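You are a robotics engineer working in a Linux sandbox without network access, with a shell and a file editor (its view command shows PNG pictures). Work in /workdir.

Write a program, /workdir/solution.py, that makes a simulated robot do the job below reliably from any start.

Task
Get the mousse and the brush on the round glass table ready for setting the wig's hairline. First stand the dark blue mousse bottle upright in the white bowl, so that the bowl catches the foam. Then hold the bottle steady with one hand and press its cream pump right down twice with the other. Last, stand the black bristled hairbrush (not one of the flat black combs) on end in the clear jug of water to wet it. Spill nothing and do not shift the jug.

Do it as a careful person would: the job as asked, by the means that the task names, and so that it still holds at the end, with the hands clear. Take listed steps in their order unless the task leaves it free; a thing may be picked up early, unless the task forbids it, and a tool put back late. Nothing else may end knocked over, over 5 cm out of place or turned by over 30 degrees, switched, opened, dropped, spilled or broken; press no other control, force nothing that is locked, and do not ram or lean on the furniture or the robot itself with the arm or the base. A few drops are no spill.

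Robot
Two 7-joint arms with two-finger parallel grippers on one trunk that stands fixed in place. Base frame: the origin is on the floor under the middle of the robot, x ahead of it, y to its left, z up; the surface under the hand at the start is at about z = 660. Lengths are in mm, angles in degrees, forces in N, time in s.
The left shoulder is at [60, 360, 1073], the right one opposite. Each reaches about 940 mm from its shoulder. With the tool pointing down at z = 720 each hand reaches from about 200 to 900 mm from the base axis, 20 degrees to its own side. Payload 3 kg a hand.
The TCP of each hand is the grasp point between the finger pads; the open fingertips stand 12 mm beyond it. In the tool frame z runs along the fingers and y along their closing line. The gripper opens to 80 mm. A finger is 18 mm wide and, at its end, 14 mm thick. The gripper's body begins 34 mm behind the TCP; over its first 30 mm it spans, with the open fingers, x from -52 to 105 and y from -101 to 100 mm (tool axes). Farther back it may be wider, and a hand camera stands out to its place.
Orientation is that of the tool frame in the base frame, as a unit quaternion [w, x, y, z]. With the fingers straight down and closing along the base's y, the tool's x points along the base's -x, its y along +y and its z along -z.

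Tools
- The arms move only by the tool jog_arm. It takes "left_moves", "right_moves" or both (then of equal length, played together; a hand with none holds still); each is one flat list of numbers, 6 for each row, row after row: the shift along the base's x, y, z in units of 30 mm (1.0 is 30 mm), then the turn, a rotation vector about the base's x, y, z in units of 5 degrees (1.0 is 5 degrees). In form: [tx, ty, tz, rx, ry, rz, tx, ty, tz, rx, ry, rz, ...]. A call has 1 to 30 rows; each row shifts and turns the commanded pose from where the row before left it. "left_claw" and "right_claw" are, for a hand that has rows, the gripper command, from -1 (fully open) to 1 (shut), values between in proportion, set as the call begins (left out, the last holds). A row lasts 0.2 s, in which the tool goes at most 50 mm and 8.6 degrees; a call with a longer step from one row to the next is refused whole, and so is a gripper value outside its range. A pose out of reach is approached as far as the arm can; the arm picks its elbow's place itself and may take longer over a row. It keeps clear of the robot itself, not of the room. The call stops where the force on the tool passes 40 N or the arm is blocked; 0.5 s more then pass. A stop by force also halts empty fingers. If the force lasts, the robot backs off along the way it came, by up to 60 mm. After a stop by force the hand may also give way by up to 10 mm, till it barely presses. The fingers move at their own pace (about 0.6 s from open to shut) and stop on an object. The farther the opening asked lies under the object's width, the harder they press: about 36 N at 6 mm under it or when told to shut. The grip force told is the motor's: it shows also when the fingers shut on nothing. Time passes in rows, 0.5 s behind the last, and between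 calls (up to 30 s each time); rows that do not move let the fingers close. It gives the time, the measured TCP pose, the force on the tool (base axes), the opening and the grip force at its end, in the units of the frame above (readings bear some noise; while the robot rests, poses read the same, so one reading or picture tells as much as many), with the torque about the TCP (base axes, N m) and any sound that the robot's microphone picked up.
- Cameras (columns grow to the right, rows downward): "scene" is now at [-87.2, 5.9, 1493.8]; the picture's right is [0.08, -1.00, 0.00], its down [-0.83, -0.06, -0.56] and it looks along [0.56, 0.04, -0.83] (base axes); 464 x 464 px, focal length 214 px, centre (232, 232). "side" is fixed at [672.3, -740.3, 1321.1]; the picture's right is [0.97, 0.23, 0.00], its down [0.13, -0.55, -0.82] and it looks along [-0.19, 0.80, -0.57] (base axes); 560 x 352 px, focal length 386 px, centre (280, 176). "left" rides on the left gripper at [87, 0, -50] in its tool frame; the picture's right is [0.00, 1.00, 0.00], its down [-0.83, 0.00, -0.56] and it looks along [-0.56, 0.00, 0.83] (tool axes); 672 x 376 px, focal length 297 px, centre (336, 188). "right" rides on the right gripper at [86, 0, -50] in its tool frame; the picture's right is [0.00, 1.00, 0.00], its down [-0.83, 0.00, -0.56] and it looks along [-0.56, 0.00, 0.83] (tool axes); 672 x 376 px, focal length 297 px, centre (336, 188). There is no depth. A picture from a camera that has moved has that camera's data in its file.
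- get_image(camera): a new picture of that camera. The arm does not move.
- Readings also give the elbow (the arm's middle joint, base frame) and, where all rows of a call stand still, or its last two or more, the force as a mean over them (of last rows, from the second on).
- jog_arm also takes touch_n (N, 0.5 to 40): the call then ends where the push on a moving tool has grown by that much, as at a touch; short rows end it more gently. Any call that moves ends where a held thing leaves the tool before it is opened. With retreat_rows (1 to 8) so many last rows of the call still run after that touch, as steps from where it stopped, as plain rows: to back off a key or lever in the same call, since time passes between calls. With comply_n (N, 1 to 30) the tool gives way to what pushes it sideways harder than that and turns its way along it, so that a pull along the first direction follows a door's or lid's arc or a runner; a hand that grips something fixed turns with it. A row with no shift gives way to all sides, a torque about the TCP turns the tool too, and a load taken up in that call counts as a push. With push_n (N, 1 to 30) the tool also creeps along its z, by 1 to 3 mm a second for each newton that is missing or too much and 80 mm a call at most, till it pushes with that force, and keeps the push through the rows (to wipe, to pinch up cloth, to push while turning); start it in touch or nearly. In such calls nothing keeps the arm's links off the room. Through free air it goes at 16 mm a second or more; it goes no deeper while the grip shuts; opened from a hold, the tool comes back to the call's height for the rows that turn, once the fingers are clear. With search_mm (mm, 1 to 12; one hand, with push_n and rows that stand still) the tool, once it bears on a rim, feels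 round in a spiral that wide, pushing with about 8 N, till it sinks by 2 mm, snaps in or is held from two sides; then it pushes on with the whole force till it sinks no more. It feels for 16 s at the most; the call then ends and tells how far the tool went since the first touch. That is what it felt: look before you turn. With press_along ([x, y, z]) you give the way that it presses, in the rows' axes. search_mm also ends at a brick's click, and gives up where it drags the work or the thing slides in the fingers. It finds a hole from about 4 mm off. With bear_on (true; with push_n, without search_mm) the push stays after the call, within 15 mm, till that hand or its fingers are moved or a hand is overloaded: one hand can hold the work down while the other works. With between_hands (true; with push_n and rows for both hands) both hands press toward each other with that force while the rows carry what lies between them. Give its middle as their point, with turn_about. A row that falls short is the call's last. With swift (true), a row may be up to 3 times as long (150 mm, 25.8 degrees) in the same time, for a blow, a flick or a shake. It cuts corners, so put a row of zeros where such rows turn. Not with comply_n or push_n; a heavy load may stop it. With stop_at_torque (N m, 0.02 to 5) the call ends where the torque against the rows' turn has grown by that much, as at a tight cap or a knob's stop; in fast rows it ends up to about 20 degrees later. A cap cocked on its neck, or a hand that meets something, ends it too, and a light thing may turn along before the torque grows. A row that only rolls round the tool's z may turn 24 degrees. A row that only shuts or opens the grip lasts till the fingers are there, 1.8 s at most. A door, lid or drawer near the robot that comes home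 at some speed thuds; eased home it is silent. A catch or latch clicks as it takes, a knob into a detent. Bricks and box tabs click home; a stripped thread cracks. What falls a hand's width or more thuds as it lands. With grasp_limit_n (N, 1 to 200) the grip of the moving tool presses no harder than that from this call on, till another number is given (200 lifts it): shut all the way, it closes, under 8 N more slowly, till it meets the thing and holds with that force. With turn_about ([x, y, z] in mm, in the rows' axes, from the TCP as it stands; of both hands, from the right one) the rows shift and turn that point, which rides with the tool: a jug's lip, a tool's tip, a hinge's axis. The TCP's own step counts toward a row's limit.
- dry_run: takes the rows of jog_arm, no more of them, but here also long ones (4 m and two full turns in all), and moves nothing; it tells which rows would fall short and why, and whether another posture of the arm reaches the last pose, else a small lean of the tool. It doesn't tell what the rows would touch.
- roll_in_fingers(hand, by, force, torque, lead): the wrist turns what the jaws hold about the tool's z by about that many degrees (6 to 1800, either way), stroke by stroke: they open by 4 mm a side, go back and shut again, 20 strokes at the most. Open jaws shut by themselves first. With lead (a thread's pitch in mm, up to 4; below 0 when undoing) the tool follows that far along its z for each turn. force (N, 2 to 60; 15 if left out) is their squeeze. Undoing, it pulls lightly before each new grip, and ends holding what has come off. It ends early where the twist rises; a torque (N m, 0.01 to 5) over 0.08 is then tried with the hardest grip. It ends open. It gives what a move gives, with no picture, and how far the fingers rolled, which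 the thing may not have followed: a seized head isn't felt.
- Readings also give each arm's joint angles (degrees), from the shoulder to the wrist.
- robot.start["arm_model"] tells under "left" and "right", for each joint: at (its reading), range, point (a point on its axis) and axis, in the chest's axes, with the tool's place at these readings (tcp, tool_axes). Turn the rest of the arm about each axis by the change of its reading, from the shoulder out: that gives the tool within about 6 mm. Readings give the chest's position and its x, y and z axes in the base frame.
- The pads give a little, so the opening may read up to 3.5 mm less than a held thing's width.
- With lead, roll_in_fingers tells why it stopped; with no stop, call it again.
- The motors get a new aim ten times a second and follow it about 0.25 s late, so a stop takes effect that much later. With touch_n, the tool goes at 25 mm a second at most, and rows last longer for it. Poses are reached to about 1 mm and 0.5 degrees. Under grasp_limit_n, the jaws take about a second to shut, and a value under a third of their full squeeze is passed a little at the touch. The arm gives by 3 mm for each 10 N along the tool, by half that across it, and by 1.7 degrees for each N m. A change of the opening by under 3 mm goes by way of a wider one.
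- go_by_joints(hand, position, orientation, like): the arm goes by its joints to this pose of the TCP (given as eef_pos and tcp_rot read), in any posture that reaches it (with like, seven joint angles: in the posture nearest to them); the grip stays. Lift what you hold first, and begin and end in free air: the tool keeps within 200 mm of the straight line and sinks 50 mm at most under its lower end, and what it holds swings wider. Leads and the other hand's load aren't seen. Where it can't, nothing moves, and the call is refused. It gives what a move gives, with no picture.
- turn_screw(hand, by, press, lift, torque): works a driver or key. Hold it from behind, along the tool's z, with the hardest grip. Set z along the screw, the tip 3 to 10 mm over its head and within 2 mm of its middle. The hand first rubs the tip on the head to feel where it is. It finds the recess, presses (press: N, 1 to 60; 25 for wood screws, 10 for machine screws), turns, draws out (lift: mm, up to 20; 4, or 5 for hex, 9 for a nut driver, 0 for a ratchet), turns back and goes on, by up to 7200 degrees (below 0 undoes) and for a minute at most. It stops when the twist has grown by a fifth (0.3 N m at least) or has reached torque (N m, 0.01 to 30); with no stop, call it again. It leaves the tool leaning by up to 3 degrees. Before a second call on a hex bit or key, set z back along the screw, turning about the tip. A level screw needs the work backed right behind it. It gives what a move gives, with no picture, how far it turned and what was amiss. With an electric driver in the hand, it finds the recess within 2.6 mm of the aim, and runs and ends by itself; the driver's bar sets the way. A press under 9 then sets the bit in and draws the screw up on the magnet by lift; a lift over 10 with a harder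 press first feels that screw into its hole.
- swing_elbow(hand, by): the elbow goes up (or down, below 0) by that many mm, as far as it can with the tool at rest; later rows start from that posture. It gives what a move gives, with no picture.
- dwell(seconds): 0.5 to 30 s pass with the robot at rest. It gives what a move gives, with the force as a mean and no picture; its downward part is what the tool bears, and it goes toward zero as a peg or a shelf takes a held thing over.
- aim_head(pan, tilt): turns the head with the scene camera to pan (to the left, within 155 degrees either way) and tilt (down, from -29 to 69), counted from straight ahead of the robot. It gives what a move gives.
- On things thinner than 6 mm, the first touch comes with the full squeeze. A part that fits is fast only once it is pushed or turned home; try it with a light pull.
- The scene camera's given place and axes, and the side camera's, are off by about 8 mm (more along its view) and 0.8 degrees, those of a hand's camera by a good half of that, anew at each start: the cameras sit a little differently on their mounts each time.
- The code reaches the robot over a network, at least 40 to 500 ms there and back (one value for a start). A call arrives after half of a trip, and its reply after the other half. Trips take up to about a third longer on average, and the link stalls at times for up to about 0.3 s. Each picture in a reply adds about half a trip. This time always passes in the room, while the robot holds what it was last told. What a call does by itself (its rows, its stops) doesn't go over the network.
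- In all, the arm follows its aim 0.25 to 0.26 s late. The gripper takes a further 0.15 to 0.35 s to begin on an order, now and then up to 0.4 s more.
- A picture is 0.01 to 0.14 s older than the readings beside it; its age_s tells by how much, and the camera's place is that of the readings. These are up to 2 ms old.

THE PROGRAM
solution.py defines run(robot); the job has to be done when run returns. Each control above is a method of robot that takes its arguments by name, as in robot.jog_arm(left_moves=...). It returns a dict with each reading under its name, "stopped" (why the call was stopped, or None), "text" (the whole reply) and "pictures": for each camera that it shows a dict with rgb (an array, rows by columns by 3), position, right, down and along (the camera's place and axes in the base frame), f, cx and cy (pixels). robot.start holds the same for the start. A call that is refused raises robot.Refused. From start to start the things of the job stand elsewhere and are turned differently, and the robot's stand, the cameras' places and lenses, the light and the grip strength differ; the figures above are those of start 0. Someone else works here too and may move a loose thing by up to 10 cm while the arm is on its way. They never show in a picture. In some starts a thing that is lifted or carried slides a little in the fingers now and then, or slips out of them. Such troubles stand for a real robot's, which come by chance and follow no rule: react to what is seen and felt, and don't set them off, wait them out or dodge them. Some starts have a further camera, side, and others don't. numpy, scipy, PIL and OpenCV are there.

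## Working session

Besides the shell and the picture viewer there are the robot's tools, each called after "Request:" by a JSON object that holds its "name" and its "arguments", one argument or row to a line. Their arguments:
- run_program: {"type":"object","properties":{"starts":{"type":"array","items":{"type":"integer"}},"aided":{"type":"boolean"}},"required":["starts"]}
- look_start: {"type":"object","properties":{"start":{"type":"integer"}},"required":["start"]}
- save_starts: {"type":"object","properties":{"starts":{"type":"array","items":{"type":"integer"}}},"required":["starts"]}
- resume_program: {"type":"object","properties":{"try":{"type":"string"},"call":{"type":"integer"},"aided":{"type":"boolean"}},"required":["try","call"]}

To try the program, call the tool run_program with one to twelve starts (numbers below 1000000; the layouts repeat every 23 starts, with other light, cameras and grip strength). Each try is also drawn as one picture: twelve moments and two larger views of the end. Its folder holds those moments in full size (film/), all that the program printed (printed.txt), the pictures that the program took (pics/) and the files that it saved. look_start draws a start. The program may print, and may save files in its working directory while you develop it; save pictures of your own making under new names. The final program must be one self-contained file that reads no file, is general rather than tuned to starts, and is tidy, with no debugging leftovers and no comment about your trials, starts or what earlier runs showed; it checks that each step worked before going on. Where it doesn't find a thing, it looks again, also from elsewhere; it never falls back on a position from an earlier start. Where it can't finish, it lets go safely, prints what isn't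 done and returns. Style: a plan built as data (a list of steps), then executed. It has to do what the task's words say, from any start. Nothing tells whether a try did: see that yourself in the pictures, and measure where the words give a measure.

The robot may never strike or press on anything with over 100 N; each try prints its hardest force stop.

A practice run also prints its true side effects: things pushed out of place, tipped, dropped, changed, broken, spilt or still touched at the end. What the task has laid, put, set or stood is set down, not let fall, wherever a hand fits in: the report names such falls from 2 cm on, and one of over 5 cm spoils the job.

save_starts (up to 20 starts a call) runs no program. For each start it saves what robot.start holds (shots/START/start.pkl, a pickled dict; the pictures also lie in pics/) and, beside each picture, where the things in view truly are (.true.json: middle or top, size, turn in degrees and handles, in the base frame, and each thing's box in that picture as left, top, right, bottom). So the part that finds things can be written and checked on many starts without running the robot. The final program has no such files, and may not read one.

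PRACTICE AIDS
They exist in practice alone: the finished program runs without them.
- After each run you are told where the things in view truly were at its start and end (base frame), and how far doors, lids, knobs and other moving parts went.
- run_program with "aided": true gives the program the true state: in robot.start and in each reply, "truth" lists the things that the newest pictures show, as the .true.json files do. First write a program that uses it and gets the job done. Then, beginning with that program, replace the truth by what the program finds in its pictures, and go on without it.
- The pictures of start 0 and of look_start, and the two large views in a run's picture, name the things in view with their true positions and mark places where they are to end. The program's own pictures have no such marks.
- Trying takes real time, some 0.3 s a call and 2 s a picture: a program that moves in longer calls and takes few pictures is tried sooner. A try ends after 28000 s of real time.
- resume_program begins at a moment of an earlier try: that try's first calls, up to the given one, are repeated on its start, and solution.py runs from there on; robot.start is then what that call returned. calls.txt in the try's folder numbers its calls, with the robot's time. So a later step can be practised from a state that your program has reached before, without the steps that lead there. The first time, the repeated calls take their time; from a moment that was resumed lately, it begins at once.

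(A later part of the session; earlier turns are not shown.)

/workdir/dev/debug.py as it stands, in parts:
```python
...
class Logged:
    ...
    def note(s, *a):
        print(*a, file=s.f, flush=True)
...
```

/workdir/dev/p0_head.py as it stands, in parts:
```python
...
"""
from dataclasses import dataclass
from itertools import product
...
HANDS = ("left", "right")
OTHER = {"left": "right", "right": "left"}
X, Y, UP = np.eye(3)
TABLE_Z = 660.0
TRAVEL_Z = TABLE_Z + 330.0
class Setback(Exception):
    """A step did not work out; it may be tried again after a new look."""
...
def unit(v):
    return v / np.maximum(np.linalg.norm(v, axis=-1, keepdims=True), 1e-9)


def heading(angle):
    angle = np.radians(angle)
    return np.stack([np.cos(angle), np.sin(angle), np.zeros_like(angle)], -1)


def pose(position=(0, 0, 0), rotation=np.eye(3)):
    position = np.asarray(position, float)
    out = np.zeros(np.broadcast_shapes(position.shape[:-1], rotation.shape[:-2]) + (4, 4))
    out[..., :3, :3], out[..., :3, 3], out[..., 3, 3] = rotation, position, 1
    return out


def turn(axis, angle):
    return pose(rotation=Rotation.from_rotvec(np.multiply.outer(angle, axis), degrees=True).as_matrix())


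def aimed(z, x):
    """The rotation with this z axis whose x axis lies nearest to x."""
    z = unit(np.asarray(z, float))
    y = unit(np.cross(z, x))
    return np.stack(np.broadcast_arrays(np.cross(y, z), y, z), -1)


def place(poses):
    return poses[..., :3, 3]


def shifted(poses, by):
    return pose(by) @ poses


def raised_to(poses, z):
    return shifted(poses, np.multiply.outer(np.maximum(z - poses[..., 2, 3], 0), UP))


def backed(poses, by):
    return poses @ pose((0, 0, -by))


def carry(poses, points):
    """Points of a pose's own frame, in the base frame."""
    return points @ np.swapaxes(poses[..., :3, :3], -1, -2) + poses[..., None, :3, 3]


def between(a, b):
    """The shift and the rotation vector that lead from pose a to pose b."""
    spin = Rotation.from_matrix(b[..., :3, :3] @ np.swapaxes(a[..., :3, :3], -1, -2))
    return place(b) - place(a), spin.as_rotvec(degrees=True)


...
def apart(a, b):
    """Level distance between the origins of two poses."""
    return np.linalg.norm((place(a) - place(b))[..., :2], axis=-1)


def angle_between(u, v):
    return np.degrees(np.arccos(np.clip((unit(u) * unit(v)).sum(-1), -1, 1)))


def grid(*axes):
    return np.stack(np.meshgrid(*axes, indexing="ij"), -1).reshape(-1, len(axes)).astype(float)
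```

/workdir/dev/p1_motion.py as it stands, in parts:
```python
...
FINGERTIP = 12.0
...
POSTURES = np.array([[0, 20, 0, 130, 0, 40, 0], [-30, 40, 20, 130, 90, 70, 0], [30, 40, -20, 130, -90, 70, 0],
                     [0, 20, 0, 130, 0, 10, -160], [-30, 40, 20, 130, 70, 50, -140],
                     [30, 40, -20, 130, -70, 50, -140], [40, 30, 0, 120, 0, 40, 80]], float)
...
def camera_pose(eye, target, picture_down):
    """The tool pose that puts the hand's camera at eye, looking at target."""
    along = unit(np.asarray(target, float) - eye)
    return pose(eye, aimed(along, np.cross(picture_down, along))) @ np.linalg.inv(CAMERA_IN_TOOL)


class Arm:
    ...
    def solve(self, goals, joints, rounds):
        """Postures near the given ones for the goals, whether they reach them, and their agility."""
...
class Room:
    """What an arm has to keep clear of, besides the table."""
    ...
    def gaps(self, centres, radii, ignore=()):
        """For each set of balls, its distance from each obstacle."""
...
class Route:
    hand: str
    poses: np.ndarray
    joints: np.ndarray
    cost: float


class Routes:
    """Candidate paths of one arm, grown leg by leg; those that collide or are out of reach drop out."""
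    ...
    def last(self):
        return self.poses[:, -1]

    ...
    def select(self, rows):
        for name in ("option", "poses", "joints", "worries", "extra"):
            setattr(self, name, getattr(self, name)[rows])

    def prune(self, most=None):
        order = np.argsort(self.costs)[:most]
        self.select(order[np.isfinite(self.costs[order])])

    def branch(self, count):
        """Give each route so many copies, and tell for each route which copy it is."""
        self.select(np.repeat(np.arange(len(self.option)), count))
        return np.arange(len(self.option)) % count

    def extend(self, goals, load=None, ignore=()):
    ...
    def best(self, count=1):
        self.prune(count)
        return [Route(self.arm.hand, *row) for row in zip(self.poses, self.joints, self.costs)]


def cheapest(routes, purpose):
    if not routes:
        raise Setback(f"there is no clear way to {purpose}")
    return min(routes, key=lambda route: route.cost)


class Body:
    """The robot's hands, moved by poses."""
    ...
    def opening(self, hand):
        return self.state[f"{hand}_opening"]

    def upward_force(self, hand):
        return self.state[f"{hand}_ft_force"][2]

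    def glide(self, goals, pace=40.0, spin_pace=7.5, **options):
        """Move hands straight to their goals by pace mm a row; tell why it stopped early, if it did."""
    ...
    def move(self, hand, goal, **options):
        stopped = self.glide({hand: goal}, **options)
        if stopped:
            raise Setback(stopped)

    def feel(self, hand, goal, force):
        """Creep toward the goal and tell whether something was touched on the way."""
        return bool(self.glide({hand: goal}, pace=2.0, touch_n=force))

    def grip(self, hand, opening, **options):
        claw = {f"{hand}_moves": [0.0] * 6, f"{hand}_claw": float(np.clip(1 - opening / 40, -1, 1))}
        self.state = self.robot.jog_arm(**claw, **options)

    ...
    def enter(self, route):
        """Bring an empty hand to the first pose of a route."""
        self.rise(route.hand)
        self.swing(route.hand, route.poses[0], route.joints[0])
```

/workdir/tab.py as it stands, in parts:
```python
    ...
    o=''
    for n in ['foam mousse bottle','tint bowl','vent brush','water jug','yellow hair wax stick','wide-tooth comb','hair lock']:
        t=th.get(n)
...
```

View /workdir/v/a.png

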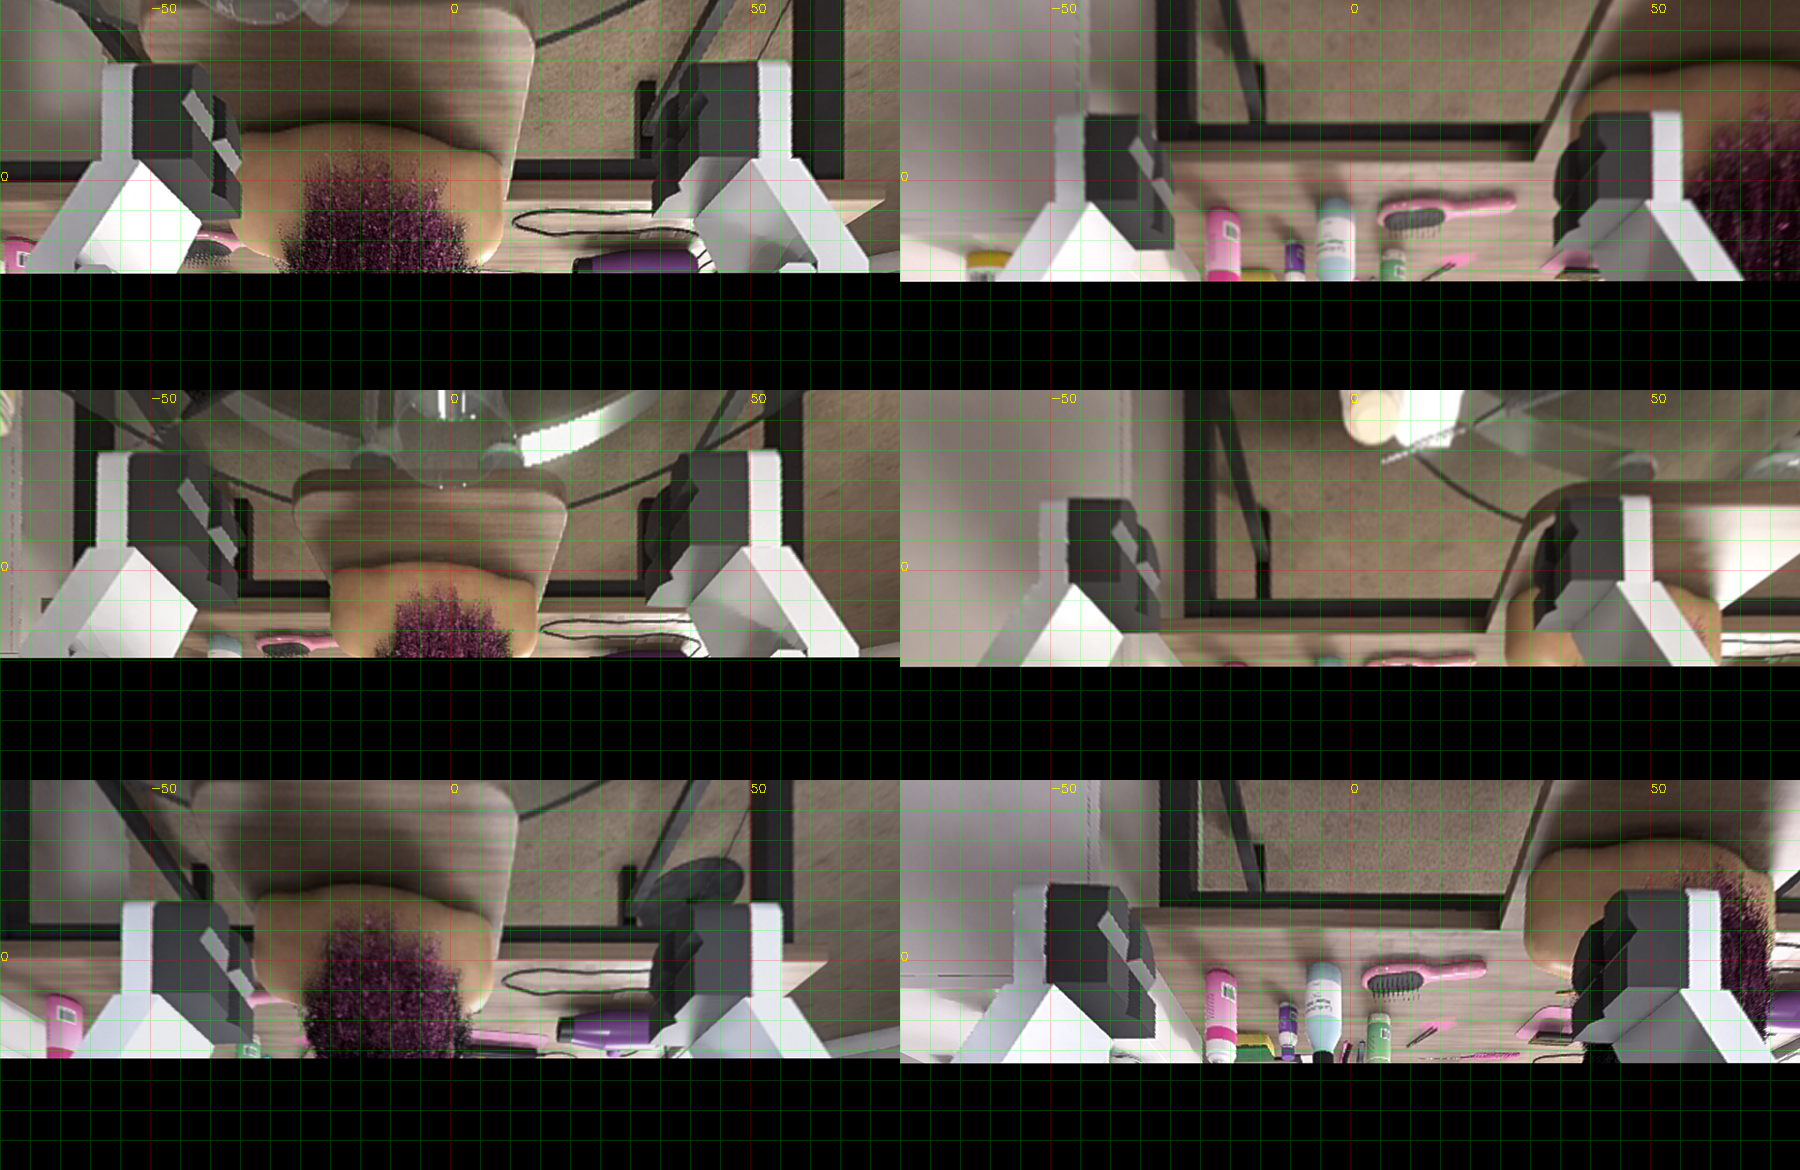

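```bash
cd /workdir; python3 - <<'E'
import re
s=open('dev/p1_motion.py').read()
s=s.replace('''    hand: str
    poses: np.ndarray''','''    hand: str
    option: int
    poses: np.ndarray''').replace("zip(self.poses, self.joints, self.costs)","zip(self.option, self.poses, self.joints, self.costs)")
open('dev/p1_motion.py','w').write(s)
E
cat > dev/p3_job.py <<'E'
# ---------------------------------------------------------------- the job

POSTS = {"bottle": (27, 180), "bowl": (67, 57), "jug": (68, 116), "wax stick": (25, 106)}  # radius, height
PUMP_TOP, PUMP_STROKE = 173.0, 13.0
BOWL_FLOOR, JUG_FLOOR = 4.0, 5.0
BOTTLE_BALLS = np.array([(0, 0, z, 27) for z in (22, 60, 100, 150)], float)
BRUSH_BALLS = np.array([(-8, 0, z, 22) for z in (15, 45, 75, 105, 150, 190, 232)], float)
HELD_WIDTH = {"bottle": (43, 53), "brush": (7, 24)}
WIG_STAND_FROM_TABLE = 260.0

# Camera place, its target and the way the picture's down points, for each hand.
SURVEY = [{"left": ((380, 200, 1090), (430, 150, 660), X), "right": ((380, -130, 1090), (430, -80, 660), X)},
          {"left": ((570, 260, 1080), (720, 230, 660), X), "right": ((570, -120, 1080), (700, -60, 660), X)}]
SECOND_SURVEY = [{"left": ((620, 380, 1080), (700, 300, 660), X), "right": ((620, 40, 1080), (760, 100, 660), X)},
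                 {"left": ((470, 60, 1120), (520, 80, 660), X), "right": ((470, -280, 1120), (520, -200, 660), X)}]
PARKED = {"left": ((400, 540, 1100), (580, 160, 700), X), "right": ((400, -480, 1100), (580, -60, 700), X)}


def viewpoint(eye, target, picture_down):
    return camera_pose(np.array(eye, float), target, picture_down)


def rod_grasp(short, height, pitch):
    """A tool pose in a thing's frame: across it, camera toward its top, pitched toward its foot."""
    return pose((-short, 0, height)) @ turn(Y, pitch) @ pose(rotation=aimed(X, UP))


BOTTLE_GRASP = rod_grasp(2, 103, 12)
BRUSH_GRASPS = np.array([rod_grasp(9, height, 6) for height in (185, 170)])
NECK_GRASPS = np.array([rod_grasp(9, 136, pitch) @ turn(UP, roll) for pitch in (-8, 0, 8) for roll in (0, 180)])
BRUSH_IN_JUG = pose((8, 0, JUG_FLOOR)) @ turn(Y, 10)


def in_tool(grasps, balls):
    """A held thing's balls in the tool frame of each grasp."""
    centres = carry(np.linalg.inv(grasps), balls[:, :3])
    return np.concatenate([centres, np.broadcast_to(balls[:, 3:], centres.shape[:-1] + (1,))], -1)


def lean(thing):
    return angle_between(thing[..., :3, 2], UP)


@dataclass
class Load:
    """A held thing, its pose in the tool frame, and the poses by which the hand came from the table."""
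    name: str
    hand: str
    seat: np.ndarray
    trail: list


class Job:
    def __init__(self, robot):
        self.body = Body(robot)
        self.eyes = Eyes(self.body)
        self.things = {}
        self.nozzle = self.clutter = self.load = self.press_route = None
        self.parking = {}
        for hand, arm in self.body.arms.items():
            spot = viewpoint(*PARKED[hand])[None]
            self.parking[hand] = Route(hand, 0, spot, arm.solve(spot, POSTURES[:1], 40)[0], 0)

    # Looking

    def survey(self, needed=("table", "bottle", "bowl", "brush", "jug")):
        """Find the things on the table, from further viewpoints if one is missing."""
        shots = []
        for stops in (SURVEY, SECOND_SURVEY):
            for stop in stops + [PARKED]:
                self.body.glide({hand: viewpoint(*stop[hand]) for hand in HANDS})
                shots += [self.eyes.shoot(hand) for hand in HANDS]
            self.eyes.calibrate(shots)
            views = [self.eyes.view(shot) for shot in shots]
            found = {name: self.eyes.find(name, views) for name in ("table", "wax stick", "bottle", "bowl", "brush", "jug")}
            missing = [name for name, thing in found.items() if thing is None]
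            self.things.update({name: thing for name, thing in found.items() if thing is not None})
            if not missing:
                break
        if set(missing) & set(needed):
            raise Setback(f"the {' and the '.join(missing)} cannot be seen")
        self.nozzle = self.eyes.nozzle(views, self.things["bottle"])
        self.clutter = self.eyes.flat_things(views)

    def follow(self, name, views):
        """Update a thing's pose from new pictures and tell how far it has moved."""
        before = self.things[name]
        now = self.eyes.find(name, views, near=before)
        if now is None:
            raise Setback(f"the {name} is not where it was")
        self.things[name] = now
        ends = np.array([(0, 0, 0), (0, 0, 150)])
        return np.linalg.norm(carry(now, ends) - carry(before, ends), axis=1).max()

    # Planning

    def room(self, hand, other_route=None):
        other = OTHER[hand]
        if other_route is None:
            balls = self.body.balls(other)
        else:
            joints = other_route.joints
            centres, radii = self.body.arms[other].balls(np.r_[joints, (joints[1:] + joints[:-1]) / 2])
            balls = centres.reshape(-1, 3), np.tile(radii, len(centres))
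        posts = {name: (place(self.things[name]), radius, TABLE_Z + height)
                 for name, (radius, height) in POSTS.items() if name in self.things}
        return Room(posts, self.things["table"][0, 3] + WIG_STAND_FROM_TABLE, balls)

    def plan_picks(self, hand, name, tools, costs, opening):
        """Routes of four poses: overhead, ready, at the grasp, and just lifted."""
        routes = Routes(self.body.arms[hand], self.room(hand), raised_to(backed(tools, 70), TRAVEL_Z), opening=opening)
        routes.extra = costs[routes.option]
        routes.prune(200)
        routes.extend(backed(tools, 70)[routes.option], ignore=[name])
        routes.extend(tools[routes.option], ignore=[name])
        routes.extend(shifted(routes.last, 30 * UP), ignore=[name])
        return routes

    def plan_transfers(self, name, vessel, starts, grasps, costs, seat, balls, opening):
        """Routes that go on from a pick: upright, over the vessel, in it, backed off, and overhead."""
        goals = pose(place(self.things[vessel])) @ turn(UP, np.arange(0, 360, 15)) @ seat
        hover = POSTS[vessel][1] + 20
        loads, found = in_tool(grasps, balls), []
        for hand in HANDS:
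            routes = self.plan_picks(hand, name, starts @ grasps, costs, opening)
            routes.prune(60)
            extra_height = 70 * routes.branch(2)
            routes.extra = routes.extra + extra_height / 30
            upright = pose(rotation=aimed(UP, np.cross(starts[:, :3, 1], UP)))[routes.option] @ grasps[routes.option]
            upright[:, :2, 3] = routes.last[:, :2, 3]
            upright[:, 2, 3] += TABLE_Z + hover + extra_height
            routes.extend(upright, loads[routes.option], ignore=[name])
            routes.prune(30)
            over = shifted(goals[routes.branch(len(goals))], hover * UP) @ grasps[routes.option]
            over = raised_to(over, routes.last[:, 2, 3])
            swept = angle_between(routes.last[:, :3, 1], over[:, :3, 1])
            routes.extra = routes.extra + np.where(swept < 165, swept / 120, np.inf)
            routes.extend(over, loads[routes.option], ignore=[name, vessel])
            inside = routes.last.copy()
            inside[:, 2, 3] = (goals[0] @ grasps[routes.option])[:, 2, 3]
            routes.extend(inside, ignore=[name])
            routes.extend(backed(routes.last, 70), ignore=[name])
            routes.extend(raised_to(routes.last, TRAVEL_Z), ignore=[name])
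            found += routes.best(30)
        return sorted(found, key=lambda route: route.cost)

    def plan_bottle(self):
        """The route for the bottle, chosen so that the other hand can reach the pump at its end."""
        starts = self.things["bottle"] @ turn(UP, np.arange(0, 360, 15))
        grasps = np.broadcast_to(BOTTLE_GRASP, starts.shape)
        foam_on_hand = np.interp(angle_between(starts[:, :3, 0], self.nozzle), (35, 70, 120, 160), (0, 6, 6, 2.5))
        routes = self.plan_transfers("bottle", "bowl", starts, grasps, foam_on_hand, pose((0, 0, BOWL_FLOOR)),
                                     BOTTLE_BALLS, 80)
        press_costs = {}
        for route in routes:
            hold = Route(route.hand, 0, route.poses[6:7], route.joints[6:7], 0)
            key = (route.hand, *np.round(hold.poses[0, :2, 2], 2))
            if key not in press_costs:
                presses = self.plan_presses(hold, hold.poses[0] @ np.linalg.inv(BOTTLE_GRASP))
                press_costs[key] = presses[0].cost if presses else np.inf
            route.cost += press_costs[key]
        route = cheapest([route for route in routes if np.isfinite(route.cost)], "bring the bottle to the bowl")
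        return route, np.linalg.inv(BOTTLE_GRASP)

    def plan_presses(self, hold, bottle):
        """Routes for the shut fingers: overhead, near, just over the pump, and at the end of its stroke."""
        hand = OTHER[hold.hand]
        pump = pose(carry(bottle, PUMP_TOP * UP[None])[0], aimed(UP, hold.poses[0, :3, 2]))
        ways = grid((-50, -25, 0, 25, 50), (20, 35, 50), (0, 180, -25, 25, 155, 205))
        tools = pump @ turn(UP, ways[:, 0]) @ turn(Y, ways[:, 1] + 180) @ turn(UP, ways[:, 2])
        tips = carry(tools, grid((-9, 9), (0,), (FINGERTIP,)))
        tools = shifted(tools, place(pump) - tips[np.arange(len(tips)), tips[..., 2].argmin(1)])
        near = backed(shifted(tools, 15 * UP), 50)
        routes = Routes(self.body.arms[hand], self.room(hand, hold), raised_to(near, TRAVEL_Z), opening=0)
        routes.extra = (ways[:, 1] / 30 + 2.0 * (ways[:, 2] % 180 > 0))[routes.option]
        for goals in (near, shifted(tools, 12 * UP), shifted(tools, -PUMP_STROKE * UP)):
            routes.extend(goals[routes.option], np.array([(0, 0, 0, 0.0)]), ignore=["bottle"])
        return routes.best()

    def plan_brush(self, starts, grasps, costs):
        return self.plan_transfers("brush", "jug", starts, grasps, costs, BRUSH_IN_JUG, BRUSH_BALLS, 50)

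    def plan_relay(self):
        """A route that lays the brush on a free spot from which it can be taken to the jug."""
        brush, table = self.things["brush"], self.things["table"]
        cells = grid(np.arange(-280, 281, 40), np.arange(-320, 321, 40), np.arange(0, 360, 30))
        spots = shifted(lying(cells[:, :2] + table[:2, 3], cells[:, 2], brush[2, 3]), (0, 0, 0)) @ pose((0, 0, -128))
        outline = carry(spots, BRUSH_BALLS[:, :3])
        own = carry(np.linalg.inv(brush), self.clutter)
        others = self.clutter[(np.abs(own[:, 1]) > 40) | (np.abs(own[:, 2] - 128) > 145)]
        free = ((self.room("left").gaps(outline, BRUSH_BALLS[:, 3]).min(1) > 35)
                & (np.linalg.norm(outline - place(table), axis=2).max(1) < TABLE_RADIUS - 70)
                & (np.linalg.norm(outline[:, :, None] - others, axis=3).min((1, 2), initial=99) > 50))
        spots = spots[free]
        shift, spin = between(brush @ NECK_GRASPS[0], spots @ NECK_GRASPS[0])
        effort = np.linalg.norm(shift, axis=1) / 120 + np.linalg.norm(spin, axis=1) / 120
        onward = {}
        for route in self.plan_brush(spots, np.broadcast_to(BRUSH_GRASPS[0], spots.shape), effort):
            onward.setdefault(route.option, route.cost)
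        spots, onward_costs = spots[list(onward)], np.array(list(onward.values()))
        loads, found = in_tool(NECK_GRASPS, BRUSH_BALLS), []
        for hand, height in product(HANDS if onward else (), (0, 120)):
            routes = self.plan_picks(hand, "brush", brush @ NECK_GRASPS, np.full(len(loads), height / 40), 40)
            routes.extend(shifted(routes.last, height * UP))
            choice = routes.branch(len(spots))
            routes.extra = routes.extra + onward_costs[choice]
            over = shifted(spots[choice] @ NECK_GRASPS[routes.option], (30 + height) * UP)
            routes.extend(over, loads[routes.option] - (0, 0, 0, 12))
            routes.extend(shifted(routes.last, -(30 + height) * UP))
            found += routes.best()
        return found

    def watch(self, route, vessel, height):
        """Post the idle hand where its camera sees the vessel and what the route brings to it."""
        hand, target = OTHER[route.hand], place(self.things[vessel]) + height * UP
        ways = grid(np.arange(0, 360, 15), (30, 42, 55), (320, 420), (-1, 1))
        rise = np.radians(ways[:, 1:2])
        outward = heading(ways[:, 0]) * np.cos(rise) + UP * np.sin(rise)
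        eyes = target + ways[:, 2:3] * outward
        tools = camera_pose(eyes, target, ways[:, 3:] * UP)
        sights = np.r_[target + 55 * heading(np.arange(0, 360, 60)) - 30 * UP, [target + 50 * UP]]
        carrier = [self.body.balls(route.hand, joints) for joints in route.joints[5:7]]
        others = np.array([(*self.things[name][:2, 3], TABLE_Z + z, radius) for name, (radius, top) in POSTS.items()
                           if name in self.things and name != vessel for z in range(25, top, 40)])
        hidden = sum(blocked(eyes, sights, *balls).mean(1) for balls in carrier + [(others[:, :3], others[:, 3])])
        frontal = np.abs(heading(ways[:, 0]) @ route.poses[5, :3, 2] - 0.25)
        costs = 8 * hidden + 3 * frontal ** 2 + ways[:, 2] / 70 + np.abs(ways[:, 1] - 42) / 20
        routes = Routes(self.body.arms[hand], self.room(hand, route), raised_to(tools, TRAVEL_Z))
        travel = np.abs(routes.joints[:, 0] - self.body.joints(hand)).max(1)
        routes.extra = costs[routes.option] + travel / 100
        routes.prune(150)
        routes.extend(tools[routes.option])
        post = cheapest(routes.best(), f"watch the {vessel}")
        self.body.enter(post)
        self.body.move(hand, post.poses[1])

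    # Handling

    def park(self):
        for hand in HANDS:
            self.body.rise(hand)
        for hand in sorted(HANDS, key=lambda hand: apart(self.body.aim[hand], self.parking[hand].poses[0])):
            self.body.enter(self.parking[hand])
            self.body.grip(hand, 80)

    def approach(self, name, route, seat, opening):
        """Go down to the route's ready pose, looking again on the way; give the grasp as last seen."""
        planned = route.poses[2] @ seat
        self.body.grip(route.hand, opening)
        for goal in (raised_to(route.poses[1], TABLE_Z + 260), route.poses[1]):
            self.body.move(route.hand, goal)
            if self.follow(name, self.eyes.look()) > 20:
                raise Setback(f"the {name} has been moved")
        thing = self.things[name]
        return pose(place(thing), aimed(thing[:3, 2], planned[:3, 0])) @ np.linalg.inv(seat)

    def take(self, name, hand, seat):
        self.body.grip(hand, 0)
        self.load = Load(name, hand, seat, [self.body.aim[hand]])
        self.check_hold()

    def check_hold(self):
        narrowest, widest = HELD_WIDTH[self.load.name]
        if not narrowest < self.body.opening(self.load.hand) < widest:
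            raise Setback(f"the {self.load.name} is not firmly in the fingers")

    def bring(self, goal, pace=30.0):
        self.body.move(self.load.hand, goal, pace=pace, spin_pace=6.0)
        self.load.trail.append(goal)
        self.check_hold()

    def see_load(self, views):
        """Measure how the held thing now sits in the fingers; give its pose."""
        load, tool = self.load, self.body.tool(self.load.hand)
        seat = self.eyes.seat(load, tool, views)
        if seat is None:
            raise Setback(f"the {load.name} is not seen in the hand")
        load.seat = seat
        return tool @ seat

    def set_into(self, vessel, route, seat, heights, force):
        """Lower the load into the vessel in stages, lining it up by sight at each, till it touches the floor."""
        hand = self.load.hand
        wanted = route.poses[6] @ seat
        for height in heights:
            before = self.things[vessel]
            views = self.eyes.look()
            self.see_load(views)
            if self.follow(vessel, views) > 12 and height != heights[0]:
                raise Setback(f"the {vessel} has been moved")
            wanted = shifted(wanted, place(self.things[vessel]) - place(before))
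            self.bring(shifted(wanted, height * UP) @ np.linalg.inv(self.load.seat), pace=15.0)
        floor = wanted @ np.linalg.inv(self.load.seat)
        if not self.body.feel(hand, shifted(floor, -12 * UP), force):
            raise Setback(f"the {vessel}'s floor was not felt")
        if self.see_load(self.eyes.look())[2, 3] > wanted[2, 3] + 8:
            raise Setback(f"the {self.load.name} has caught above the {vessel}'s floor")

    def let_go(self, opening=80):
        hand, self.load = self.load.hand, None
        self.body.grip(hand, opening)
        self.body.glide({hand: backed(self.body.aim[hand], 70)}, pace=15.0)

    def put_back(self):
        """Set what is still held down where it was taken from, and let go."""
        hand, trail = self.load.hand, self.load.trail
        while trail and self.body.opening(hand) > 4:
            goal = trail.pop()
            if goal[2, 3] > self.body.aim[hand][2, 3] - 10:
                self.body.glide({hand: goal}, pace=25.0)
            elif self.body.glide({hand: goal}, pace=5.0, spin_pace=3.0, touch_n=4):
                break
        self.let_go(80 if self.load.name == "bottle" else 50)

    def pick_brush(self, route, seat):
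        hand = route.hand
        grasp = self.approach("brush", route, seat, 80)
        self.body.grip(hand, 40)
        self.body.move(hand, shifted(grasp, 8 * UP), pace=15.0)
        if not self.body.feel(hand, shifted(grasp, -10 * UP), 3):
            raise Setback("the table was not felt beside the brush")
        self.body.aim[hand] = self.body.tool(hand)
        grasp[2, 3] = self.body.aim[hand][2, 3] + 1.5
        self.body.move(hand, grasp)
        self.take("brush", hand, seat)
        self.bring(shifted(grasp, 30 * UP), pace=10.0)

    def relay_brush(self, route):
        self.body.enter(route)
        self.pick_brush(route, np.linalg.inv(NECK_GRASPS[route.option]))
        for goal in (*route.poses[4:6], shifted(route.poses[6], 25 * UP)):
            self.bring(goal)
        self.body.glide({route.hand: shifted(route.poses[6], -6 * UP)}, pace=3.0, touch_n=4)
        self.let_go(45)
        self.park()

    # Steps

    def stand_bottle(self):
        route, seat = self.plan_bottle()
        hand = route.hand
        self.body.enter(route)
        self.watch(route, "bowl", 85)
        grasp = self.approach("bottle", route, seat, 80)
        self.body.move(hand, backed(grasp, 50))
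        self.body.move(hand, grasp, pace=12.0)
        self.take("bottle", hand, seat)
        self.bring(shifted(grasp, 28 * UP), pace=10.0)
        for goal in route.poses[4:6]:
            self.see_load(self.eyes.look([hand]))
            self.bring(goal @ seat @ np.linalg.inv(self.load.seat))
        self.set_into("bowl", route, seat, (70, 30, 10), 3)
        self.things["bottle"] = self.body.tool(hand) @ self.load.seat
        self.load.trail = []
        self.body.grip(hand, 70)
        self.things["bottle"] = self.see_load(self.eyes.look())
        self.check_bottle()

    def check_bottle(self):
        bottle = self.things["bottle"]
        if lean(bottle) > 6 or apart(bottle, self.things["bowl"]) > 18:
            raise Setback("the bottle does not stand upright in the bowl")

    def steady_bottle(self):
        """Hold the standing bottle, and bring the other hand's shut fingers over its pump."""
        holder, presser = self.load.hand, OTHER[self.load.hand]
        standing = pose(place(self.things["bottle"]), aimed(UP, self.body.aim[holder][:3, 2]))
        self.body.move(holder, standing @ BOTTLE_GRASP, pace=5.0, spin_pace=2.0)
        self.body.grip(holder, 0)
        self.check_hold()
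        hold = Route(holder, 0, self.body.tool(holder)[None], self.body.joints(holder)[None], 0)
        self.press_route = cheapest(self.plan_presses(hold, self.see_load(self.eyes.look())), "reach the pump")
        self.body.enter(self.press_route)
        self.body.grip(presser, 0)
        self.body.move(presser, self.press_route.poses[1])

    def press_pump(self):
        """Push till the pump has gone its stroke and the force rises at its stop, then let it come up."""
        hand, (over, down) = self.press_route.hand, self.press_route.poses[2:]
        self.check_hold()
        self.body.move(hand, over, pace=12.0)
        stopped = self.body.glide({hand: shifted(down, 2 * UP)}, pace=2.0)
        track = []
        while not stopped and len(track) < 10 and self.body.upward_force(hand) < 19:
            stopped = self.body.glide({hand: shifted(self.body.aim[hand], -1.9 * UP)}, pace=2.0)
            track.append((self.body.tool(hand)[2, 3] - down[2, 3], self.body.upward_force(hand)))
        self.body.move(hand, over, pace=5.0)
        if not track or abs(track[-1][0]) > 4.5 or not (stopped or track[-1][1] >= 19):
            raise Setback("the pump's stop was not felt")

    def leave_bottle(self):
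        self.body.glide({self.press_route.hand: self.press_route.poses[1]})
        self.body.rise(self.press_route.hand)
        self.press_route = None
        self.let_go()
        self.park()
        self.survey()
        self.check_bottle()

    def stand_brush(self):
        for last_chance in (False, True):
            starts = np.broadcast_to(self.things["brush"], BRUSH_GRASPS.shape)
            routes = self.plan_brush(starts, BRUSH_GRASPS, np.array([0, 1.0]))
            relays = [] if last_chance or (routes and routes[0].cost < 9) else self.plan_relay()
            if not relays:
                break
            self.relay_brush(cheapest(relays, "move the brush"))
            self.survey()
        route = cheapest(routes, "bring the brush to the jug")
        seat = np.linalg.inv(BRUSH_GRASPS[route.option])
        self.body.enter(route)
        self.watch(route, "jug", 130)
        self.pick_brush(route, seat)
        for goal in route.poses[4:6]:
            self.bring(goal)
        self.set_into("jug", route, seat, (128, 70, 12), 2.5)
        self.things["brush"] = self.body.tool(route.hand) @ self.load.seat
        self.let_go(60)
        self.eyes.look()
        self.park()

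    def start_over(self):
        if self.load:
            self.put_back()
        self.park()
        self.survey()


def run(robot):
    job = Job(robot)
    for step in (job.survey, job.stand_bottle, job.steady_bottle, job.press_pump, job.press_pump, job.leave_bottle, job.stand_brush):
        for k in range(4):
            try:
                if k: job.start_over()
                step(); break
            except Setback as e:
                print(step.__name__, 'SETBACK', str(e)[:150]); LOG.note('SETBACK', e)
                if step not in (job.stand_bottle, job.stand_brush): return
        else: return
    print('done')
E
cat > dev/p2_truth.py <<'E'
TABLE_RADIUS=450.
def lying(spots, angles, z):
    return pose(np.concatenate([spots, np.full_like(spots[..., :1], z)], -1), aimed(heading(angles), -UP))
def blocked(eyes, points, centres, radii):
    """For each eye and point, whether one of the balls lies between them."""
    rays = points - eyes[:, None]
    length = np.linalg.norm(rays, axis=2, keepdims=True)
    to_ball = centres - eyes[:, None]
    along = (rays / length) @ to_ball.transpose(0, 2, 1)
    miss = (to_ball ** 2).sum(2)[:, None] - along ** 2
    return ((miss < radii ** 2) & (along > 0) & (along < length)).any(2)
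class Eyes:
    def __init__(s,body): s.body=body
    def shoot(s,h):
        import inspect
        LOG.tag='-'.join([f.function for f in inspect.stack()[1:5] if f.function not in('look','run','_run','<listcomp>')][:2][::-1])
        return s.body.robot.get_image(camera=h)
    def calibrate(s,shots): pass
    def view(s,x): return x
    def look(s,hands=HANDS): return [s.shoot(h) for h in hands]
    def find(s,name,views,near=None): return true_pose(LOG.truth,name)
    def nozzle(s,views,b): return heading(LOG.truth['foam mousse bottle']['yaw']-90)
    def flat_things(s,views):
        w=np.array(LOG.truth['yellow hair wax stick']['centre'])*[1,1,0]-[727,-177,0]
        return np.r_[np.linspace([435,443,663],[645,443,663],12),np.linspace([780,30,662],[870,-160,662],12)]+w
    def seat(s,load,tool,views):
        if load.name=='brush': return load.seat
        T=true_pose(LOG.truth,'bottle'); return np.linalg.inv(tool)@pose(place(T),aimed(T[:3,2],(tool@load.seat)[:3,0]))
E
cat > dev/truthpose.py <<'E'
def true_pose(t,name):
    try:
        if name in('table','wax stick'):
            c=np.array(t['yellow hair wax stick']['centre']); c[2]=660
            return pose(c+[-127,377,0] if name=='table' else c)
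        if name=='bowl': b=t['tint bowl']; return pose([*b.get('centre',b.get('top'))[:2],660])
        if name=='jug': j=t['water jug']; return pose(np.array([*j['centre'][:2],660])-9*heading(j['yaw']))
        if name=='bottle':
            c=np.array(t['foam mousse bottle']['centre']); a=-unit(np.array(t['foam mousse pump']['axis']))
            return pose(c-73*a,aimed(a,X if a[2]>.7 else -UP))
        b=t['vent brush']; a=np.radians(b['tilt']); z=-heading(b['yaw'])*np.cos(a)+UP*np.sin(a)
        return pose(b['centre'],aimed(z,-UP+1e-3*X))@pose((6,0,-127.5))
    except KeyError: return None
E
cat > dev/offl.py <<'E'
import sys,pickle,json,glob,time
for f in ['p0_head','p1_motion','p2_truth','truthpose','p3_job']: exec(open(f'/workdir/dev/{f}.py').read())
np.set_printoptions(suppress=True,precision=1,linewidth=200)
class R: pass
def mk(s):
    r=R(); r.start=pickle.load(open(f'shots/{s}/start.pkl','rb')); th={}
    for k in (s,s+23):
      for f in glob.glob(f'shots/{k}/pics/*.true.json'):
        for t in json.load(open(f))['things']: th[t['name']]=t
    if 'yellow hair wax stick' not in th: th['yellow hair wax stick']={'centre':np.array(th['wide-tooth comb']['centre'])+[187,-620,0]}
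    j=Job(r); j.things={n:true_pose(th,n) for n in ("table", "wax stick", "bottle", "bowl", "brush", "jug")}
    global LOG; LOG=R(); LOG.truth=th
    j.nozzle=j.eyes.nozzle(0,0); j.clutter=j.eyes.flat_things(0)
    for h in HANDS: r.start[h+'_joint angles']=j.parking[h].joints[0]
    return j
H=lambda T:int(np.degrees(np.arctan2(T[1,2],T[0,2])))
if __name__=='__main__':
  for s in map(int,sys.argv[1:]):
    j=mk(s); t=time.time(); o=f'{s}: '
    try:
        r=j.plan_bottle()[0]; o+=f'{r.hand} c{r.cost:.1f} {H(r.poses[2])}>{H(r.poses[6])} z{r.poses[4][2,3]:.0f} noz{angle_between(r.poses[2][:3,2],j.nozzle):.0f} t{time.time()-t:.1f}'
    except Setback as e: o+=str(e)
    j.things['bottle']=j.things['bowl']; t=time.time()
    rs=j.plan_brush(np.broadcast_to(j.things["brush"], BRUSH_GRASPS.shape),BRUSH_GRASPS,np.array([0,1.]))
    o+=' | direct '+(f'{rs[0].hand} c{rs[0].cost:.1f} g{rs[0].option} >{H(rs[0].poses[6])}' if rs else '-')+f' t{time.time()-t:.1f}'
    t=time.time(); rs=sorted(j.plan_relay(),key=lambda r:r.cost)
    o+=' | relay '+(f'{rs[0].hand} c{rs[0].cost:.1f} g{rs[0].option} {place(rs[0].poses[2])[:2]}>{place(rs[0].poses[5])} turn {between(rs[0].poses[2],rs[0].poses[5])[1][2]:.0f}' if rs else '-')+f' t{time.time()-t:.1f}'
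    print(o,flush=True)
E
export OMP_NUM_THREADS=1 OPENBLAS_NUM_THREADS=1; python3 dev/offl.py $(seq 0 11) > v/o1 2>&1 & python3 dev/offl.py $(seq 12 22) > v/o2 2>&1; wait; cat v/o1 v/o2
```

```text
0: left c12.7 75>165 z840 noz36 t3.9 | direct right c18.7 g0 >59 t0.2 | relay right c3.5 g5 [ 595.7 -143.2]>[564.  -33.1 704. ] turn -53 t3.6
1: left c15.4 59>59 z840 noz161 t2.8 | direct - t0.1 | relay left c9.4 g1 [694.2 -76.5]>[646.   13.1 704. ] turn -88 t4.2
2: left c14.7 45>45 z840 noz25 t3.8 | direct - t0.1 | relay left c8.6 g1 [644.2 -76.5]>[596.   13.1 704. ] turn -88 t3.4
3: right c12.7 105>89 z840 noz36 t3.5 | direct - t0.1 | relay right c3.3 g5 [ 564.1 -196.5]>[566.9 -76.  704. ] turn 13 t3.8
4: left c11.6 29>45 z840 noz22 t4.6 | direct - t0.1 | relay right c11.5 g1 [ 694.2 -126.5]>[654.   16.9 824. ] turn 92 t3.8
5: right c12.9 59>89 z840 noz41 t5.5 | direct - t0.1 | relay left c9.8 g1 [ 644.2 -126.5]>[596.  -37.9 704. ] turn -88 t3.6
6: left c13.1 45>150 z840 noz28 t3.0 | direct - t0.2 | relay - t3.1
7: left c17.4 29>75 z840 noz52 t2.9 | direct right c2.4 g0 >-45 t0.2 | relay right c3.0 g4 [ 600.1 -176.4]>[534.  -86.9 704. ] turn 1 t3.5
8: left c14.6 29>59 z840 noz41 t2.7 | direct - t0.1 | relay right c11.2 g1 [ 694.2 -126.5]>[616.9 -26.  824. ] turn 62 t4.1
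9: right c13.3 135>165 z840 noz32 t4.1 | direct - t0.1 | relay right c3.5 g5 [ 595.  -210.2]>[576.9 -36.  704. ] turn 11 t4.1
10: right c16.9 75>89 z910 noz159 t2.1 | direct - t0.1 | relay right c9.3 g1 [ 644.2 -126.5]>[524.  -36.9 704. ] turn -28 t3.0
11: left c11.7 45>59 z840 noz28 t5.2 | direct - t0.1 | relay right c10.7 g1 [ 694.2 -126.5]>[614.  -37.9 704. ] turn -28 t3.8
12: left c11.7 15>29 z840 noz26 t2.8 | direct - t0.0 | relay left c13.3 g3 [ 644.2 -126.5]>[636.   43.1 704. ] turn -88 t3.0
13: left c11.8 45>59 z840 noz12 t3.3 | direct - t0.0 | relay right c8.7 g1 [ 694.2 -176.5]>[534.  -86.9 704. ] turn -28 t3.1
14: right c13.3 -30>-165 z840 noz29 t4.0 | direct - t0.1 | relay right c11.6 g1 [ 694.2 -276.5]>[ 537.9 -136.   824. ] turn 62 t3.7
15: right c11.8 105>105 z840 noz27 t3.4 | direct - t0.1 | relay - t3.6
16: right c13.4 -15>-59 z840 noz25 t3.9 | direct right c4.4 g0 >-45 t0.3 | relay - t3.8
17: left c12.3 -59>-120 z840 noz35 t5.0 | direct left c2.2 g0 >15 t0.3 | relay left c3.1 g4 [548.4 -81. ]>[616.9  24.  704. ] turn 23 t4.0
18: left c11.7 29>45 z840 noz20 t3.9 | direct - t0.1 | relay right c11.3 g1 [ 694.2 -126.5]>[616.9 -26.  824. ] turn 62 t4.0
19: right c15.9 89>89 z840 noz162 t2.5 | direct - t0.1 | relay right c8.3 g1 [ 644.2 -126.5]>[486.9 -74.  704. ] turn 2 t3.1
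20: right c11.9 105>105 z840 noz24 t3.8 | direct - t0.1 | relay left c8.6 g1 [644.2 -76.5]>[596.   13.1 704. ] turn -88 t2.9
21: left c11.4 45>45 z840 noz16 t4.1 | direct - t0.1 | relay right c13.2 g1 [ 694.2 -126.5]>[650.  58. 824.] turn 122 t4.1
22: left c15.6 45>59 z840 noz163 t3.3 | direct - t0.1 | relay right c11.1 g1 [ 644.2 -126.5]>[566.9 -26.  824. ] turn 62 t4.0
```

```bash
cd /workdir; cat > dev/ed.py <<'E'
def rep(f,*pairs):
    f='/workdir/dev/'+f+'.py'; s=open(f).read()
    for a,b in zip(pairs[::2],pairs[1::2]):
        assert s.count(a)==1,(s.count(a),a)
        s=s.replace(a,b)
    open(f,'w').write(s)
def span(f,a,b,new):
    f='/workdir/dev/'+f+'.py'; s=open(f).read()
    assert s.count(a)==1,(s.count(a),a)
    i=s.index(a); j=s.index(b,i+1) if b else len(s)
    open(f,'w').write(s[:i]+new+s[j:])
E
cd dev; python3 - <<'E'
from ed import *
span('p3_job','            extra_height = 70','            upright[:, :2, 3] =','''            ways = grid((0, 70), (-75, 0, 75))
            extra_height, swivel = ways[routes.branch(len(ways))].T
            routes.extra = routes.extra + extra_height / 30 + np.abs(swivel) / 100
            upright = pose(rotation=aimed(UP, np.cross(starts[:, :3, 1], UP))) @ grasps
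            upright = pose(rotation=aimed(UP, heading(swivel))) @ upright[routes.option]
''')
span('p3_job','    def plan_relay','    def watch','''    def free_spots(self):
        """Poses in which the brush could lie well on the table and clear of the rest, nearest first."""
        brush, table = self.things["brush"], self.things["table"]
        cells = grid(np.arange(-300, 301, 50), np.arange(-300, 301, 50), np.arange(0, 360, 30))
        spots = lying(cells[:, :2] + table[:2, 3], cells[:, 2], brush[2, 3]) @ pose((0, 0, -128))
        outline = carry(spots, BRUSH_BALLS[:, :3])
        own = carry(np.linalg.inv(brush), self.clutter)
        others = self.clutter[(np.abs(own[:, 1]) > 40) | (np.abs(own[:, 2] - 128) > 145)]
        spots = spots[(self.room("left").gaps(outline, BRUSH_BALLS[:, 3]).min(1) > 35)
                      & (np.linalg.norm(outline - place(table), axis=2).max(1) < TABLE_RADIUS - 70)
                      & (np.linalg.norm(outline[:, :, None] - others, axis=3).min((1, 2), initial=99) > 50)]
        shift, spin = between(brush @ NECK_GRASPS[0], spots @ NECK_GRASPS[0])
        effort = np.linalg.norm(shift, axis=1) / 150 + np.linalg.norm(spin, axis=1) / 180
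        order = np.argsort(effort)[:300]
        return spots[order], effort[order]

    def plan_relay(self):
        """Routes that lay the brush on a free spot from which it can be taken to the jug."""
        spots, effort = self.free_spots()
        loads, relays = in_tool(NECK_GRASPS, BRUSH_BALLS) - (0, 0, 0, 12), []
        for hand, height in product(HANDS, (0, 120)):
            tools = self.things["brush"] @ NECK_GRASPS
            routes = self.plan_picks(hand, "brush", tools, np.full(len(tools), height / 20), 40)
            routes.extend(shifted(routes.last, height * UP))
            routes.select([np.argmax(routes.option % 2 == roll) for roll in np.unique(routes.option % 2)])
            choice = routes.branch(len(spots))
            routes.extra = routes.extra + effort[choice]
            over = shifted(spots[choice] @ NECK_GRASPS[routes.option], (30 + height) * UP)
            routes.extend(over, loads[routes.option])
            routes.extend(shifted(routes.last, -(30 + height) * UP))
            relays += routes.best(200)
        relays = sorted(relays, key=lambda route: route.cost)[:400]
        if not relays:
            return []
        spots = np.array([route.poses[-1] @ np.linalg.inv(NECK_GRASPS[route.option]) for route in relays])
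        costs = np.array([route.cost for route in relays])
        onward = self.plan_brush(spots, np.broadcast_to(BRUSH_GRASPS[0], spots.shape), costs)
        return [replace(relays[route.option], cost=route.cost) for route in onward[:1]]

''')
rep('p0_head','import dataclass','import dataclass, replace')
E
cd ..; export OMP_NUM_THREADS=1 OPENBLAS_NUM_THREADS=1; python3 dev/offl.py $(seq 0 11) > v/o1 2>&1 & python3 dev/offl.py $(seq 12 22) > v/o2 2>&1; wait; cat v/o1 v/o2
```

```text
0: left c12.7 75>165 z840 noz36 t5.2 | direct left c2.2 g0 >45 t0.5 | relay right c3.0 g5 [ 595.7 -143.2]>[604.  -43.1 704. ] turn -53 t5.8
1: left c15.4 59>59 z840 noz161 t4.2 | direct - t0.1 | relay left c9.2 g1 [694.2 -76.5]>[646.   43.1 704. ] turn -88 t5.1
2: right c15.9 15>29 z840 noz14 t4.0 | direct - t0.1 | relay left c8.2 g1 [644.2 -76.5]>[596.   43.1 704. ] turn -88 t5.0
3: right c12.7 105>89 z840 noz36 t3.8 | direct - t0.1 | relay right c3.2 g5 [ 564.1 -196.5]>[556.9 -46.  704. ] turn 13 t5.6
4: left c11.6 29>45 z840 noz22 t5.1 | direct - t0.1 | relay right c11.3 g4 [ 694.2 -126.5]>[646.   -6.9 704. ] turn -88 t4.4
5: right c12.9 59>89 z840 noz41 t5.9 | direct - t0.1 | relay left c17.2 g1 [ 644.2 -126.5]>[554.  255.9 824. ] turn 92 t4.5
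6: left c13.1 45>150 z840 noz28 t3.7 | direct left c26.4 g0 >15 t0.3 | relay - t0.2
7: left c17.4 29>75 z840 noz52 t3.4 | direct right c2.4 g0 >-45 t0.2 | relay right c3.2 g4 [ 600.1 -176.4]>[ 506.9 -104.   704. ] turn 31 t5.6
8: left c14.6 29>59 z840 noz41 t3.1 | direct - t0.1 | relay right c11.2 g4 [ 694.2 -126.5]>[646.   -6.9 704. ] turn -88 t4.7
9: right c13.3 135>165 z840 noz32 t4.3 | direct - t0.1 | relay right c3.1 g5 [ 595.  -210.2]>[556.9 -46.  704. ] turn 11 t4.2
10: right c16.9 75>89 z910 noz159 t2.0 | direct - t0.0 | relay left c8.9 g1 [ 644.2 -126.5]>[543.1 -54.  704. ] turn -118 t3.9
11: left c11.7 45>59 z840 noz28 t5.1 | direct - t0.1 | relay right c12.1 g1 [ 694.2 -126.5]>[604.   -7.9 704. ] turn -28 t4.3
12: left c11.7 15>29 z840 noz26 t3.8 | direct - t0.1 | relay right c13.7 g4 [ 644.2 -126.5]>[592.  50. 704.] turn -148 t4.8
13: left c11.8 45>59 z840 noz12 t4.6 | direct - t0.1 | relay right c9.1 g1 [ 694.2 -176.5]>[ 506.9 -104.   704. ] turn 2 t3.4
14: right c13.3 -30>-165 z840 noz29 t4.2 | direct - t0.1 | relay right c12.3 g4 [ 694.2 -276.5]>[ 544.1 -154.   704. ] turn -118 t3.2
15: right c11.8 105>105 z840 noz27 t3.4 | direct - t0.1 | relay - t0.2
16: right c13.4 -15>-59 z840 noz25 t3.7 | direct right c4.4 g0 >-45 t0.6 | relay - t0.2
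17: left c12.3 -59>-120 z840 noz35 t4.5 | direct left c2.2 g0 >15 t0.4 | relay left c3.5 g5 [548.4 -81. ]>[554.  106.9 704. ] turn 53 t5.4
18: left c11.7 29>45 z840 noz20 t4.4 | direct - t0.1 | relay right c12.0 g4 [ 694.2 -126.5]>[646.   -6.9 704. ] turn -88 t4.8
19: right c15.9 89>89 z840 noz162 t3.0 | direct - t0.1 | relay right c8.5 g1 [ 644.2 -126.5]>[456.9 -54.  704. ] turn 2 t4.0
20: right c11.9 105>105 z840 noz24 t4.3 | direct - t0.1 | relay left c8.2 g1 [644.2 -76.5]>[596.   43.1 704. ] turn -88 t4.7
21: left c11.4 45>45 z840 noz16 t5.0 | direct - t0.1 | relay right c15.6 g1 [ 694.2 -126.5]>[650.  58. 824.] turn 122 t4.7
22: left c15.6 45>59 z840 noz163 t3.7 | direct - t0.1 | relay left c9.1 g1 [ 644.2 -126.5]>[596.   -6.9 704. ] turn -88 t4.5
```

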